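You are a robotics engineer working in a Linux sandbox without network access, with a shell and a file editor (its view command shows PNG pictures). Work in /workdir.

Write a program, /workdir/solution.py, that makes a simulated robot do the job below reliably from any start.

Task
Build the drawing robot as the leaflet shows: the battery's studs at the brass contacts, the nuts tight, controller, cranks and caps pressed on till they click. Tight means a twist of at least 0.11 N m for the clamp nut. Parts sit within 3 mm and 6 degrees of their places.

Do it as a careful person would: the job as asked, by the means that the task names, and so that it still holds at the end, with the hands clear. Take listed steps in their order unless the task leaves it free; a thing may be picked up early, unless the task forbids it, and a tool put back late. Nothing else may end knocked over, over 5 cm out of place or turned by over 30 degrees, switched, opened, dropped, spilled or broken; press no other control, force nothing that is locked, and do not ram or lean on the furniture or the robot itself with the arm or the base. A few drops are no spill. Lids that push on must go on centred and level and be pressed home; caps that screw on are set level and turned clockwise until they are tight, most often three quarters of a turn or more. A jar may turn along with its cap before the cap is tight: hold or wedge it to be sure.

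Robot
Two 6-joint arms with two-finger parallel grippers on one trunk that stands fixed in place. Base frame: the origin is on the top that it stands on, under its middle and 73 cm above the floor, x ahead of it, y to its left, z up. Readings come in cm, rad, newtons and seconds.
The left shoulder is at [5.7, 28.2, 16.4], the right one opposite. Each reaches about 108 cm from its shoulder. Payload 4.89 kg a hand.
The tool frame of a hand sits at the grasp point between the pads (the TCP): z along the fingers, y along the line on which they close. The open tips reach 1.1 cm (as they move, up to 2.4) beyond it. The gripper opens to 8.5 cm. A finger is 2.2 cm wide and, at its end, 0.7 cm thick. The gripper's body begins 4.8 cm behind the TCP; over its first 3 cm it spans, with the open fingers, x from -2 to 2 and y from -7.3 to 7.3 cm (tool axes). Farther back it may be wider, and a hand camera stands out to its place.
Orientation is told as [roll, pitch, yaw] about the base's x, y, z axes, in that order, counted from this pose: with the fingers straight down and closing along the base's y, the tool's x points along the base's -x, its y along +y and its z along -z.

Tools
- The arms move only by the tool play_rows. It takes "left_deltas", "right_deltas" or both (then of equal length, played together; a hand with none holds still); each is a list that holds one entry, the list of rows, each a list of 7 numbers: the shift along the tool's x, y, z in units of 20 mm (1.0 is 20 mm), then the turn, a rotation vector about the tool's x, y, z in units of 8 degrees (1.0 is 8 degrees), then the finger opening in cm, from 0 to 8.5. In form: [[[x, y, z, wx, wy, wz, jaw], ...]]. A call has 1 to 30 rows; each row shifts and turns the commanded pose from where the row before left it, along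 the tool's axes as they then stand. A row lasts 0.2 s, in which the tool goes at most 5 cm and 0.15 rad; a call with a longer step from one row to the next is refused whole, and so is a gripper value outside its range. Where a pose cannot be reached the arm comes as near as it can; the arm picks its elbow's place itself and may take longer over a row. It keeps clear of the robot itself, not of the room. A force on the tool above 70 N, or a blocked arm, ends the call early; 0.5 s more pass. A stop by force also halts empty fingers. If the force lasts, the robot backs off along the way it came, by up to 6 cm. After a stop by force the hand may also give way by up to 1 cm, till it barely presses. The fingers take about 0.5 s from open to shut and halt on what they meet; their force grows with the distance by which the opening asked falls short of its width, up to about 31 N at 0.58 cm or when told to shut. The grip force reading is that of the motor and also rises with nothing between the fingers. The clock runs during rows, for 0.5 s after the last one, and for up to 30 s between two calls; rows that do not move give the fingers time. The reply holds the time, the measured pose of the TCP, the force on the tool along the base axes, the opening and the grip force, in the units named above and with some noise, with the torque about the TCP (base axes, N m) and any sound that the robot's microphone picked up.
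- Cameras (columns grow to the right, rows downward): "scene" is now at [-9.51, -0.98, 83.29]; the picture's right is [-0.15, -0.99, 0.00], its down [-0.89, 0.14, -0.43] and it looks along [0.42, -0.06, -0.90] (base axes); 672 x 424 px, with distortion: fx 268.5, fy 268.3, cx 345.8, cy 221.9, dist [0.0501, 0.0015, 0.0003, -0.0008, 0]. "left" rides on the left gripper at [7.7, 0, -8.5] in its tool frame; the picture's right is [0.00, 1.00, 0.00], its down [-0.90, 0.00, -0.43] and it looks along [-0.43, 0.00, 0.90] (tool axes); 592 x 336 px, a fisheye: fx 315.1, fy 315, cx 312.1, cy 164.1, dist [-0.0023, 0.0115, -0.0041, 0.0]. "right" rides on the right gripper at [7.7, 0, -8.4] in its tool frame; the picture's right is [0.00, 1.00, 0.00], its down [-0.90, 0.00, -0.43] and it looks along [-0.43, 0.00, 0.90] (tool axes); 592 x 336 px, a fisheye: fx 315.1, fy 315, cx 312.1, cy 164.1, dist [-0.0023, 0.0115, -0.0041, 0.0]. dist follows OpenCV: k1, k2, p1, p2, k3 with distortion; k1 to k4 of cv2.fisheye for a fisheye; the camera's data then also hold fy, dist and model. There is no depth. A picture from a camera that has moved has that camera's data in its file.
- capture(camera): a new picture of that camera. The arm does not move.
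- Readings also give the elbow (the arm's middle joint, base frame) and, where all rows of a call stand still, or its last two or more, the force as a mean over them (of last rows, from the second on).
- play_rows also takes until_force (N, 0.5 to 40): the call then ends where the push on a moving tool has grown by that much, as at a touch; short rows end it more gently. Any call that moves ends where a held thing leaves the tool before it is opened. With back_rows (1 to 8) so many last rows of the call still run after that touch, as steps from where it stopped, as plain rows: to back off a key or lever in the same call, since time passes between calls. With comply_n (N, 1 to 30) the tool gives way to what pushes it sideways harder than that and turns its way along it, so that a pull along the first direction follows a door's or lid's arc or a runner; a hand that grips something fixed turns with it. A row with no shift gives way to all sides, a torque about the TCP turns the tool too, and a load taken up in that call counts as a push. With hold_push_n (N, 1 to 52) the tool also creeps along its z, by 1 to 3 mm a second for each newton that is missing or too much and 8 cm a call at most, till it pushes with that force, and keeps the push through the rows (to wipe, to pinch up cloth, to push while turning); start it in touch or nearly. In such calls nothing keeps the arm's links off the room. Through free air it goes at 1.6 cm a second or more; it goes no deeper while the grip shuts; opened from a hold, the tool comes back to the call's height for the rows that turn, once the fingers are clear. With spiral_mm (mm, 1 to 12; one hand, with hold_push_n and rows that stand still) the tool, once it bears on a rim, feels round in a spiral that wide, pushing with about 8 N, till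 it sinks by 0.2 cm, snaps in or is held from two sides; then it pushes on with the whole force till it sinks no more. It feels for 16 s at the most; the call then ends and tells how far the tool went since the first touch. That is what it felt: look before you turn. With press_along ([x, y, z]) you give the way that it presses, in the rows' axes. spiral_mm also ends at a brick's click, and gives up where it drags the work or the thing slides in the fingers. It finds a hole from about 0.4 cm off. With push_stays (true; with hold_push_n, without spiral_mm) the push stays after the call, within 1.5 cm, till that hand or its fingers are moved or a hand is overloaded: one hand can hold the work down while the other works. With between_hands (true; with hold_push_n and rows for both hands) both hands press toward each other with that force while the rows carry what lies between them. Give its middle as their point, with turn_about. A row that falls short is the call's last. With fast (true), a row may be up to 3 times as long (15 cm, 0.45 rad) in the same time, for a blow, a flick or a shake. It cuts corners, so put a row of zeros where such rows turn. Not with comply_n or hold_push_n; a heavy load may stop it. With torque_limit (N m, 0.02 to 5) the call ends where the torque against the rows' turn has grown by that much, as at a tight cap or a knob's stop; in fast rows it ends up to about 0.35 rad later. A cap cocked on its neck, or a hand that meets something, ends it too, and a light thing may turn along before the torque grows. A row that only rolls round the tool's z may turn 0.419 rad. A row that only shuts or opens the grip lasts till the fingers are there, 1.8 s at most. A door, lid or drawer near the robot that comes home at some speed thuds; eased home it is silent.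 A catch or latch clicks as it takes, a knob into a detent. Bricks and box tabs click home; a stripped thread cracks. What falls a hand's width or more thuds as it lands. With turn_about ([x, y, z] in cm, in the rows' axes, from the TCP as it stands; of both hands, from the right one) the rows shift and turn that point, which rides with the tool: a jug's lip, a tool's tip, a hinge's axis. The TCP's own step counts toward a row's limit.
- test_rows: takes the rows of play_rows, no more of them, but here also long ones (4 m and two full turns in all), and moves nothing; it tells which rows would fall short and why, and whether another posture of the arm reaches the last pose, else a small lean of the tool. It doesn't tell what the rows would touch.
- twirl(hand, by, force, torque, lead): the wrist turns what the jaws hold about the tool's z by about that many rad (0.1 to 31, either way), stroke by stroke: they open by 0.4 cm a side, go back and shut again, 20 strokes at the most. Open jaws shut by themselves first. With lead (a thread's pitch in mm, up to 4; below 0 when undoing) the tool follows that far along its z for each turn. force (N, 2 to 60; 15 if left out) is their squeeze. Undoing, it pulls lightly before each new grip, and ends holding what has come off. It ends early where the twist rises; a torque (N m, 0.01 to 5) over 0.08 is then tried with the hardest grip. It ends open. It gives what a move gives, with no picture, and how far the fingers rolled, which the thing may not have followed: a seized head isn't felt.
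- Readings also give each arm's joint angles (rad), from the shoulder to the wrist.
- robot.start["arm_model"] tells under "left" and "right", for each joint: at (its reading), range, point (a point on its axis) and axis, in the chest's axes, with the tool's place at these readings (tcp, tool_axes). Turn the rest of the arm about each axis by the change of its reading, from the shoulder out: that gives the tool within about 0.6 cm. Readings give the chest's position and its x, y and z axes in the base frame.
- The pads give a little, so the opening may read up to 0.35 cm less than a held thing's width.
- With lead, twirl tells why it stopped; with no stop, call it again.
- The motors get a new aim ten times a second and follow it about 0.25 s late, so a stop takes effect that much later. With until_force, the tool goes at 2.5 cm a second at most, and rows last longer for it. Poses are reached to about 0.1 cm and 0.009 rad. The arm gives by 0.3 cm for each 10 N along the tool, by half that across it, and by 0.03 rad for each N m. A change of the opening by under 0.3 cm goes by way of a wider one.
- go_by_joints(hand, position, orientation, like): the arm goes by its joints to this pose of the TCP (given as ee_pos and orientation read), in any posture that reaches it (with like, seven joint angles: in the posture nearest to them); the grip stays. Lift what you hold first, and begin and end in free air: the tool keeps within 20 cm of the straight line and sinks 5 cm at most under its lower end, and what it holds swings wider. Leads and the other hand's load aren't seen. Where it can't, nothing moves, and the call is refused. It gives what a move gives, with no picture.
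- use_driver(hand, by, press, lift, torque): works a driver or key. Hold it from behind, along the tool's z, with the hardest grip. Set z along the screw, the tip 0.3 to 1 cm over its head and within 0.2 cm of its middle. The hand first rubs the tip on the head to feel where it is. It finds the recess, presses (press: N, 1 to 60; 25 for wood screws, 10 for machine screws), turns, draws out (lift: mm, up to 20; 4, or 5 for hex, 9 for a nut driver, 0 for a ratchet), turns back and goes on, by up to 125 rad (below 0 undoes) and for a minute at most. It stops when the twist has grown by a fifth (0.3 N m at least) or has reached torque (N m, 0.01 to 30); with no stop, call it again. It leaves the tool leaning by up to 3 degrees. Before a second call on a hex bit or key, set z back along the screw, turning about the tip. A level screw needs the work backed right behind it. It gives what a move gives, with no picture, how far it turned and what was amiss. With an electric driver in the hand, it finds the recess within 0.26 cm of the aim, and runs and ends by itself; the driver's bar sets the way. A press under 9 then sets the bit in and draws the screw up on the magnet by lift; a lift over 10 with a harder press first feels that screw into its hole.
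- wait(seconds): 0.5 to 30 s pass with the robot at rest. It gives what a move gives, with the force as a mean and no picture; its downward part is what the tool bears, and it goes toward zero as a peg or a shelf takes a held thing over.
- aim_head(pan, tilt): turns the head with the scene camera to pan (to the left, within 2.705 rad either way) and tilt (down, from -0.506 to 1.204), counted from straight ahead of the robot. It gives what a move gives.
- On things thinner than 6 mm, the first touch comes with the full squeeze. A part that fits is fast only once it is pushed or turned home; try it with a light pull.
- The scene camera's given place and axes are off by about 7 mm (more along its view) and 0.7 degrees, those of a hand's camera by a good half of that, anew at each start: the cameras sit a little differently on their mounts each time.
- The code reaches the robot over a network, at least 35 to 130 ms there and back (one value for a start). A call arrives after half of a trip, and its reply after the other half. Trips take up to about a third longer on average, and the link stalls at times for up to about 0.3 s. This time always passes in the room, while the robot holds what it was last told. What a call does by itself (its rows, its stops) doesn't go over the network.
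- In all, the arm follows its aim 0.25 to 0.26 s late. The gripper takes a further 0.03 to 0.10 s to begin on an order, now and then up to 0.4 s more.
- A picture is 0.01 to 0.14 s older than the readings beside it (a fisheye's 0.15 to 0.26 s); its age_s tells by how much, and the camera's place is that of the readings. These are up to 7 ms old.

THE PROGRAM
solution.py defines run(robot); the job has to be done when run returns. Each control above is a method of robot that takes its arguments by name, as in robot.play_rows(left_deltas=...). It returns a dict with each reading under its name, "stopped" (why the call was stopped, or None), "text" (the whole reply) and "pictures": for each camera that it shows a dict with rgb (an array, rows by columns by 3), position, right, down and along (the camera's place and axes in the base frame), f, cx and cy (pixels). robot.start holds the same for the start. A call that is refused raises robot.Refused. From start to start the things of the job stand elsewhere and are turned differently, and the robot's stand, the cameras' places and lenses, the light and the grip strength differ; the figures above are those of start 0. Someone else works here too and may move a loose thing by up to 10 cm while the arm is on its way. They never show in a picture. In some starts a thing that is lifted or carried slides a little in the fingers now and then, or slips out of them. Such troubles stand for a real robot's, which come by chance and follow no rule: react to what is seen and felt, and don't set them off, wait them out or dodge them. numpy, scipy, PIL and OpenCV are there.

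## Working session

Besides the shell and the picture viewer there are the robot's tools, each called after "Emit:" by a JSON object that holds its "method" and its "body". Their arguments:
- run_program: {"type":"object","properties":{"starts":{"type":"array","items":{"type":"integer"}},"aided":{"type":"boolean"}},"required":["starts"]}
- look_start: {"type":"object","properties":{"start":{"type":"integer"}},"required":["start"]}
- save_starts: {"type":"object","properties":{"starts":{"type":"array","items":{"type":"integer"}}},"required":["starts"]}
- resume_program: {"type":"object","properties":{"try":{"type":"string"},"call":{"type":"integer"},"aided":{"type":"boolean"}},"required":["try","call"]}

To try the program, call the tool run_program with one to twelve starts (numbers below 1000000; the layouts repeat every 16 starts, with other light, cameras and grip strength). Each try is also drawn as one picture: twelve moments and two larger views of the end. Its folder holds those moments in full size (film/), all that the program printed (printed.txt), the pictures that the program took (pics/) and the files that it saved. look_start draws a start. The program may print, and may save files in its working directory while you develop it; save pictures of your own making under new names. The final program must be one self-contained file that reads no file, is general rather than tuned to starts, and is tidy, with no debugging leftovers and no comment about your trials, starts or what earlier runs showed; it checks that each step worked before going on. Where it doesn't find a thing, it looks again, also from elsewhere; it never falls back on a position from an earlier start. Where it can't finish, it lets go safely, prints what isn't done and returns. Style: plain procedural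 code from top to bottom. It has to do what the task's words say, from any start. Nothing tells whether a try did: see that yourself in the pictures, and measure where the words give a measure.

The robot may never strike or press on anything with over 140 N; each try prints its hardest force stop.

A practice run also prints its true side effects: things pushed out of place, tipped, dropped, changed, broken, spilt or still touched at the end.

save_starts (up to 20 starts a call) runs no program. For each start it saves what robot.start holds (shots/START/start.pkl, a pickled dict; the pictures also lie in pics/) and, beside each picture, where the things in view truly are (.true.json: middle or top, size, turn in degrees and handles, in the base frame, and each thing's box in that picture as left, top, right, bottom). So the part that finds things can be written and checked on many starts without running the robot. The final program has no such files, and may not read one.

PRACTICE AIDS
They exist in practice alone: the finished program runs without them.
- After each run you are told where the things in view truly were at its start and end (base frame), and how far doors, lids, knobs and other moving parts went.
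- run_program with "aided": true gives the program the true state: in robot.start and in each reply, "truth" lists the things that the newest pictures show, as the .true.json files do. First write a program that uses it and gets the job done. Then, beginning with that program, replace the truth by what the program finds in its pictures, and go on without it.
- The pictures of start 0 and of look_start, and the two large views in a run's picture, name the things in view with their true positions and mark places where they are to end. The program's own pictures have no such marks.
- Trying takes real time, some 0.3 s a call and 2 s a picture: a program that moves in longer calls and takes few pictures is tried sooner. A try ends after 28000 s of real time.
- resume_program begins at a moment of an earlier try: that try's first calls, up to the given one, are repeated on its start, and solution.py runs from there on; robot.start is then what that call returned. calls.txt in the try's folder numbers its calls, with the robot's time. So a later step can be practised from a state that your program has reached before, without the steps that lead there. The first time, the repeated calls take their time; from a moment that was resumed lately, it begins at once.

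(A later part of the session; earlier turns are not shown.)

View /tmp/a.png

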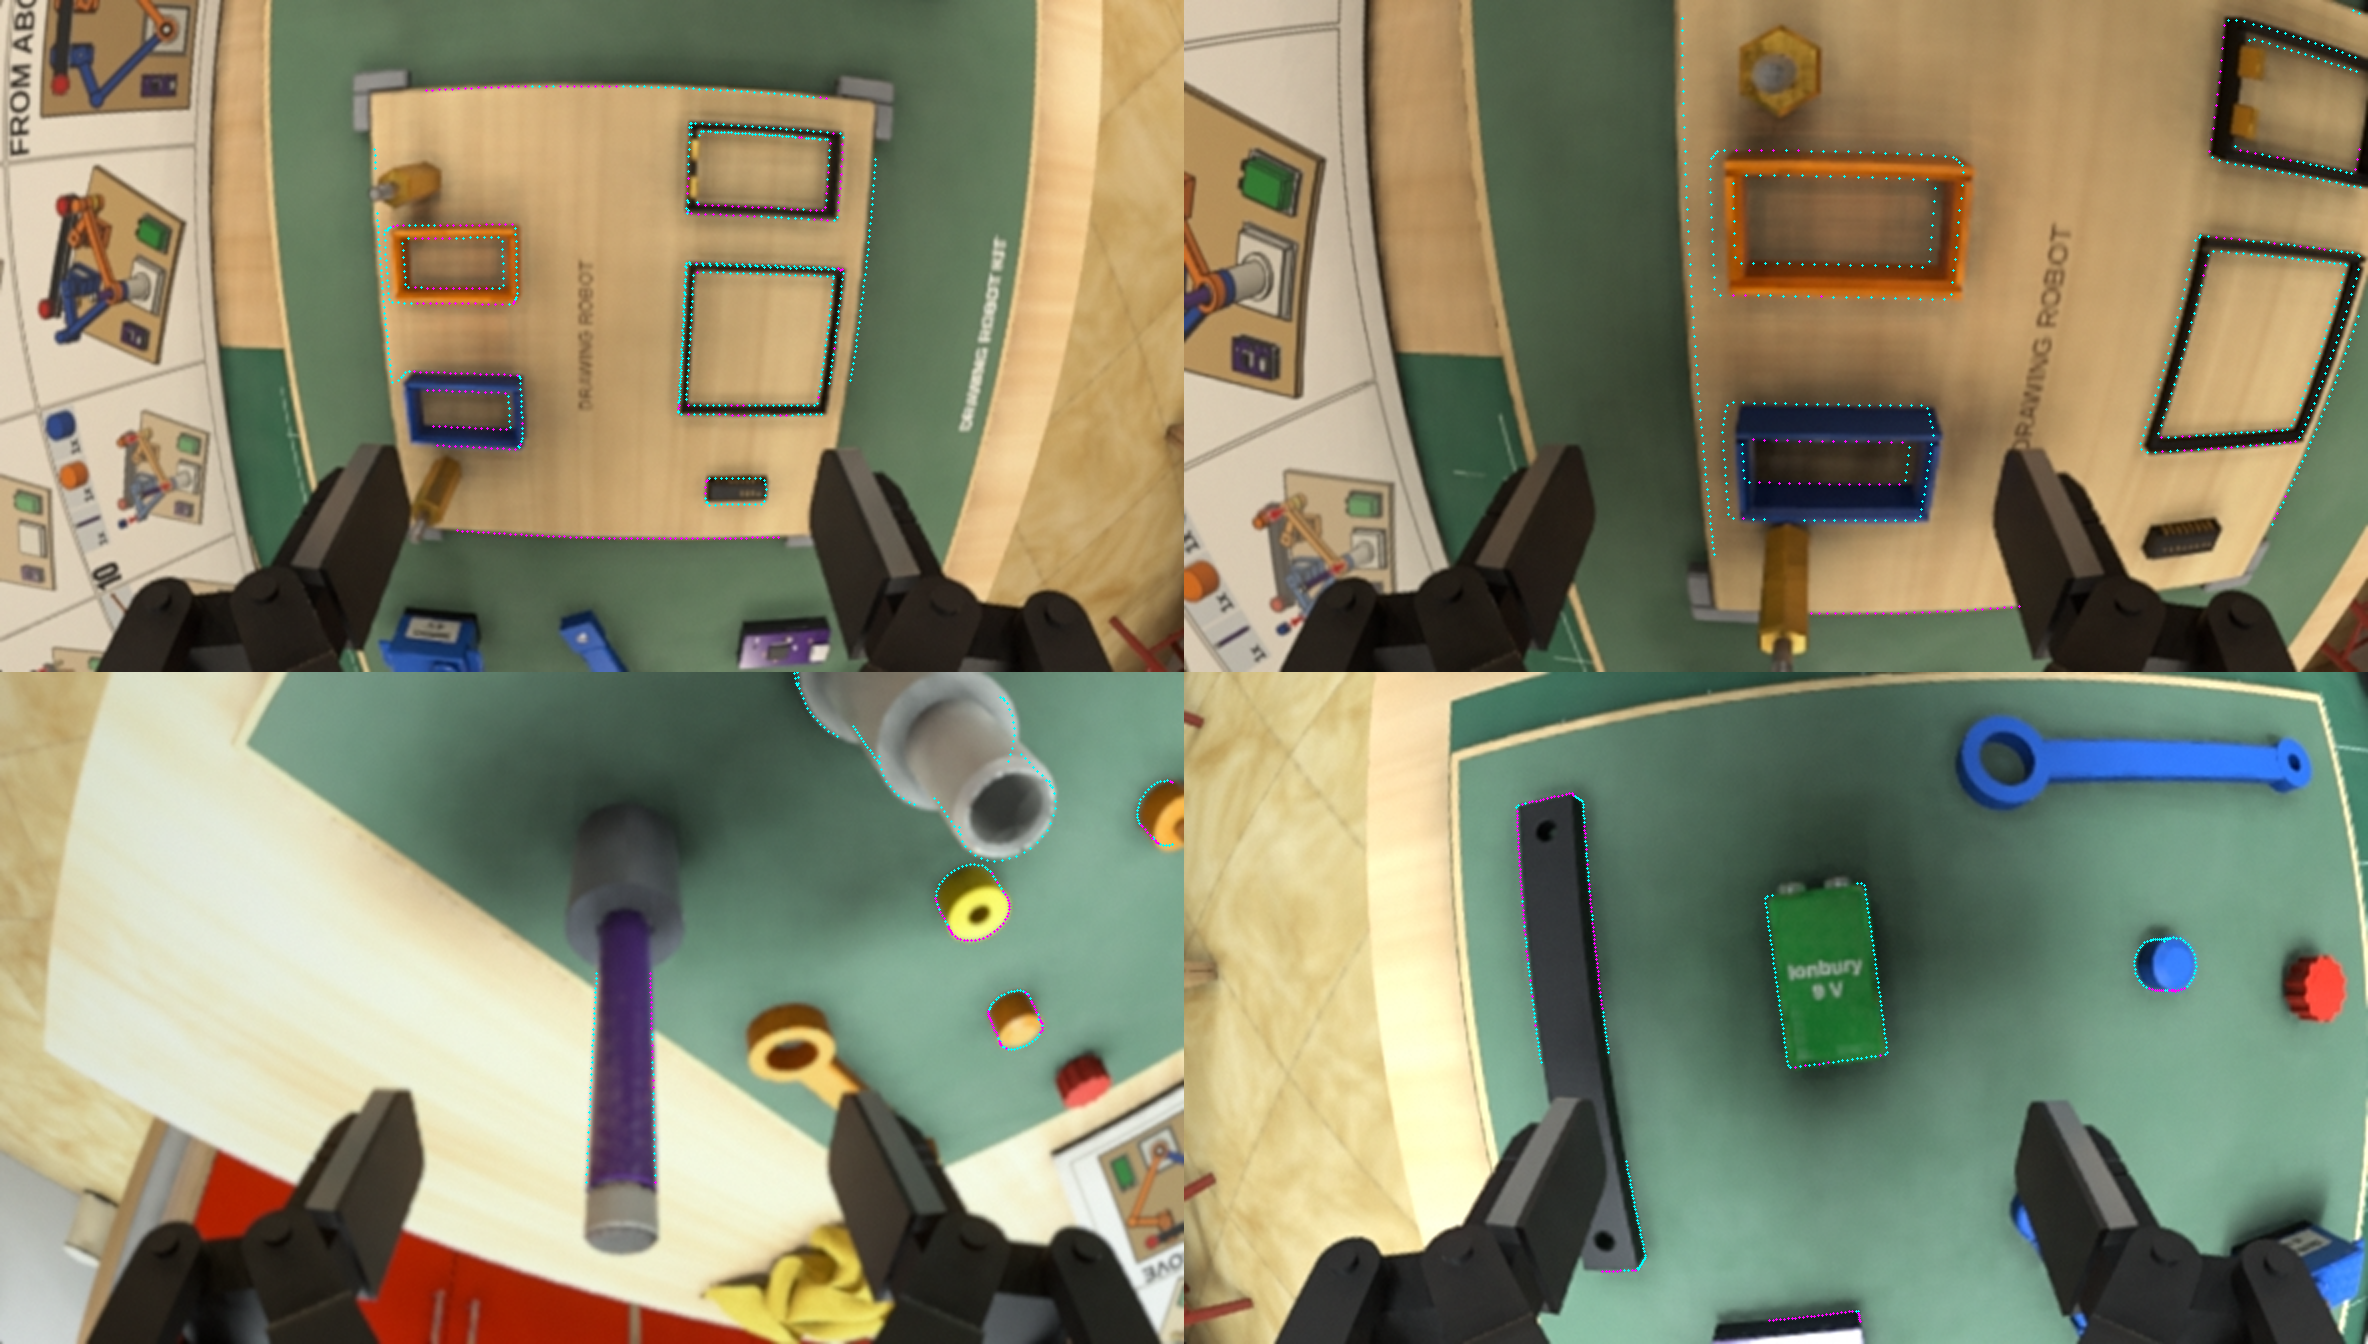

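```bash
cd /workdir; ls; ls dev runs; wc -l dev/*.py; cat dev/kin.py dev/coll.py dev/base1.py
```

```text
dev
pics
runs
shots
solution.py
start0
dev:
ba.pkl
ba.py
base0.py
base1.py
cam.py
coll.py
e1.py
e2.py
e3.py
kin.py
ld.py
models0.py
t1.py
t2.py
t3.py
t4.py
t5.py
t6.py
t7.py
vis.py

runs:
002_start1
004_start3
005_start3
006_start0
006_start1
006_start3
007_start0
007_start1
007_start3
   74 dev/ba.py
   23 dev/base0.py
   75 dev/base1.py
   35 dev/cam.py
   19 dev/coll.py
   12 dev/e1.py
   23 dev/e2.py
   40 dev/e3.py
   37 dev/kin.py
   32 dev/ld.py
   28 dev/models0.py
   24 dev/t1.py
    7 dev/t2.py
    8 dev/t3.py
    7 dev/t4.py
   21 dev/t5.py
   15 dev/t6.py
   13 dev/t7.py
  114 dev/vis.py
  607 total
import numpy as np
from scipy.spatial.transform import Rotation as Rot
def rx(a): c,s=np.cos(a),np.sin(a); return np.array([[1,0,0],[0,c,-s],[0,s,c]])
def ry(a): c,s=np.cos(a),np.sin(a); return np.array([[c,0,s],[0,1,0],[-s,0,c]])
def rz(a): c,s=np.cos(a),np.sin(a); return np.array([[c,-s,0],[s,c,0],[0,0,1]])
DOWN=np.diag([-1.,1,-1]); MIR=np.diag([1.,-1,1]); R0=np.array([[-1.,0,0],[0,0,1],[0,1,0]])
BASE=np.array([6,-42,16.4])
LO=np.array([-2.967,-1.658,0,0.035,-1.152,-2.967,-3.054]); HI=np.array([2.967,1.955,0,2.862,4.765,2.967,3.054])
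def wrap(a): return (a+np.pi)%(2*np.pi)-np.pi
def fk(hand,q):
    A=rz(q[0]); U=A@ry(q[1]); F=U@ry(q[3]); W=F@ry(-q[4]); V=W@rx(-q[5]); R=V@ry(q[6])@R0
    y=A[:,1]
    sh=BASE+13.8*y; e1=sh+42.5*U[:,2]; e2=e1-13.1*y; w0=e2+39.2*F[:,2]; w1=w0+12.7*y; w2=w1+10*W[:,0]; tcp=w2+24.2*R[:,2]
    P=np.array([BASE,sh,e1,e2,w0,w1,w2,tcp])
    if hand=='left': return P@MIR, MIR@R@MIR
    return P,R
def ik(hand,p,R,wrist,shoulder=1):
    p=np.array(p,float)
    if hand=='left': p=MIR@p; R=MIR@R@MIR
    c=p-24.2*R[:,2]-BASE; r=np.hypot(c[0],c[1])
    if r<13.45: return None
    a=np.arcsin(13.4/r)
    q0=wrap(np.arctan2(c[1],c[0])-(a if shoulder>0 else np.pi-a))
    A=rz(q0); c=A.T@c; M=A.T@R@R0.T
    q5=wrist*np.arccos(np.clip(M[1,1],-1,1)); s=-np.sin(q5)
    phi=np.arctan2(M[0,1]/s,M[2,1]/s)
    N=(ry(phi)@rx(-q5)).T@M; q6=np.arctan2(N[0,2],N[0,0])
    w=c-10*ry(phi)[:,0]; d2=w[0]**2+w[2]**2
    ce=(d2-42.5**2-39.2**2)/(2*42.5*39.2)
    if abs(ce)>1: return None
    q3=np.arccos(ce); q1=wrap(np.arctan2(w[0],w[2])-np.arctan2(39.2*np.sin(q3),42.5+39.2*ce))
    q4=(q1+q3-phi-LO[4]+0.18)%(2*np.pi)+LO[4]-0.18
    return np.array([q0,q1,0,q3,q4,q5,q6])
def margin(q): 
    m=np.minimum(q-LO,HI-q); m[2]=9; return m.min()
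def rpy2R(o): return Rot.from_euler('xyz',o).as_matrix()@DOWN
def R2rpy(R): return Rot.from_matrix(R@DOWN.T).as_euler('xyz')
def seg(a,b,r,n):
    return [np.r_[a+(b-a)*t,r] for t in np.linspace(0,1,n)]
def spheres(hand,q,jaw=8.5):
    P,R=fk(hand,q); base,sh,e1,e2,w0,w1,w2,tcp=P
    y=(sh-base)/13.8; x2=(w2-w1)/10; z=R[:,2]
    arm=seg(base,sh+2*y,6.2,3)+seg(sh,e1,5.2,8)+seg(e1+2*y,e2,6,3)+seg(e2,w0,4.2,9)+seg(w0-1*y,w1,4.3,3)+seg(w1-1*x2,w2,4.3,3)
    hd=seg(w2-2*z,w2+15*z,4.3,5)+[np.r_[tcp+R@np.array(p),r] for p,r in (((7.7,0,-9.5),3),((0,jaw/2+1.3,-4.5),2.3),((0,-jaw/2-1.3,-4.5),2.3),((0,jaw/2+.4,0),1.3),((0,-jaw/2-.4,0),1.3))]
    return np.array(arm+hd)
def boxdist(X,c,R,h):
    d=np.abs((X-c)@R)-h
    return np.linalg.norm(np.maximum(d,0),axis=1)+np.minimum(d.max(1),0)
LR=rz(np.radians(5.5))@rx(np.radians(-28.7))
def room_clear(S_,O,K):
    X=(S_[:,:3]-O)@K
    a=boxdist(X,np.array([3.3,16.9,13.2]),LR,np.array([21.2,0.5,15.2]))-S_[:,3]
    b=boxdist(X,np.array([0,55,63.]),np.eye(3),np.array([100,24,3.]))-S_[:,3]
    return a,b
def arm_clear(A,B):
    return (np.linalg.norm(A[:,None,:3]-B[None,:,:3],axis=2)-A[:,None,3]-B[None,:,3]).min()
import time
np.set_printoptions(precision=3,suppress=True,linewidth=200)
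S={}
def pose(r,h): return np.array(r[h+'_ee_pos'],float), rpy2R(r[h+'_orientation'])
def begin(robot):
    S['robot']=robot; S['r']=r=robot.start; S['cmd']={h:pose(r,h) for h in ('left','right')}; S['jaw']={h:min(8.5,max(0,r[h+'_opening'])) for h in ('left','right')}
def joints(h): return np.array(S['r'][h+'_joint angles'])
def to_rows(h,poses,jaws):
    p,R=S['cmd'][h]; rows=[]
    for (p1,R1),j in zip(poses,jaws):
        rows.append([float(x) for x in np.r_[R.T@(p1-p)/2,Rot.from_matrix(R.T@R1).as_rotvec()/np.radians(8),j]]); p,R=p1,R1
    return rows
def play(h,poses,jaw=None,quiet=False,**kw):
    jaw=S['jaw'][h] if jaw is None else jaw
    jaws=list(np.broadcast_to(jaw,len(poses)))
    for i in range(0,len(poses),30):
        r=S['robot'].play_rows(**{h+'_deltas':[to_rows(h,poses[i:i+30],jaws[i:i+30])]},**kw); S['r']=r; S['jaw'][h]=jaws[i:i+30][-1]
        S['cmd'][h]=poses[i:i+30][-1]
        pm,Rm=pose(r,h)
        if not quiet: print('%.1f'%r['time_s'],h,'n',len(poses),'cmd',S['cmd'][h][0],'err',pm-S['cmd'][h][0],Rot.from_matrix(Rm@S['cmd'][h][1].T).as_rotvec(),'F',r[h+'_contact_force'],'jaw',r[h+'_opening'],r[h+'_grip_force'],r['stopped'] or '')
        if r['stopped']: S['cmd'][h]=pm,Rm; break
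    return r
def line(p0,R0_,p1,R1,way=0,step=4.8,turn=0.145):
    D=R1@R0_.T; qd=Rot.from_matrix(D).as_quat(); tw=wrap(2*np.arctan2(qd[2],qd[3]))
    sw=Rot.from_matrix(rz(-tw)@D).as_rotvec()
    if way: tw-=np.sign(tw)*2*np.pi
    n=int(max(1,np.ceil(np.linalg.norm(p1-p0)/step),np.ceil(np.hypot(tw,np.linalg.norm(sw))/turn)))
    return [(p0+(p1-p0)*t,rz(tw*t)@Rot.from_rotvec(sw*t).as_matrix()@R0_) for t in np.arange(1,n+1)/n]
def other(h): return 'left' if h=='right' else 'right'
def pose_ok(h,p,R):
    q=ik(h,p,R,1)
    if q is None or margin(q)<0.06 or q[3]<0.2 or not 0.4<q[5]<2.7: return None
    sp=spheres(h,q); a,b=room_clear(sp,S['O'],S['K'])
    if min(a.min(),b.min())<1.5 or arm_clear(sp,spheres(other(h),joints(other(h))))<2.5: return None
    if arm_clear(sp[:11],sp[-14:])<0.5: return None
    return q
def path_ok(h,poses):
    q0=joints(h)
    for p,R in poses:
        q=pose_ok(h,p,R)
        if q is None or np.abs(q-q0).max()>0.8: return False
        q0=q
    return True
def travel(h,p,R,zsafe=None,jaw=None,extra=[]):
    p0,R0_=S['cmd'][h]; p=np.array(p,float)
    for way in (0,1):
        if zsafe is None: poses=line(p0,R0_,p,R,way)
        else:
            a=np.r_[p0[:2],max(p0[2],zsafe)]; b=np.r_[p[:2],max(p[2],zsafe)]
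            poses=(line(p0,R0_,a,R0_) if a[2]>p0[2] else [])+line(a,R0_,b,R,way)+(line(b,R,p,R) if b[2]>p[2] else [])
        if path_ok(h,poses): return play(h,poses+extra,jaw)
    print('NO PATH',p)
def joint_path(h,q1):
    q0=joints(h)
    for n in range(2,80):
        ps=[(P[-1],R) for P,R in (fk(h,q0+(q1-q0)*t) for t in np.arange(0,n+1)/n)]
        if all(np.linalg.norm(a[0]-b[0])<4.6 and Rot.from_matrix(a[1].T@b[1]).magnitude()<0.14 for a,b in zip(ps,ps[1:])): return ps[1:]
PARK=np.array([0.02,-0.68,0,2.42,2.5,2.7,0.0])
CAMP=np.array([7.7,0,-8.5]); CAMR=np.array([[0,1,0],[-0.9033,0,-0.429],[-0.429,0,0.9033]]).T
def cam_pose(pos,along,down):
    a=np.array(along,float);a/=np.linalg.norm(a);d=np.array(down,float);d-=a*(a@d);d/=np.linalg.norm(d)
    R=np.array([np.cross(d,a),d,a]).T@CAMR.T
    u,s,vt=np.linalg.svd(R);R=u@vt
    return np.array(pos)-R@CAMP,R
def kit_from_truth(truth):
    t={x['name']:x for x in truth}
    a,b=np.array(t['blue servo']['centre']),np.array(t['orange servo']['centre'])
    S['O']=np.r_[(a+b)[:2]/2,0]; S['K']=rz(np.radians(t['blue servo']['yaw']))
import json
LOG=[]
def shot(h,tag):
    r=S['robot'].capture(camera=h); p=r['pictures'][h]
    LOG.append(dict(tag=tag,cam=h,pos=list(map(float,p['position'])),reading={k:v for k,v in S['r'].items() if k not in ('pictures','text','truth')},cmd=[S['cmd'][h][0].tolist(),S['cmd'][h][1].tolist()] if h!='scene' else None))
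    json.dump(LOG,open('log.json','w'))
    return p
```

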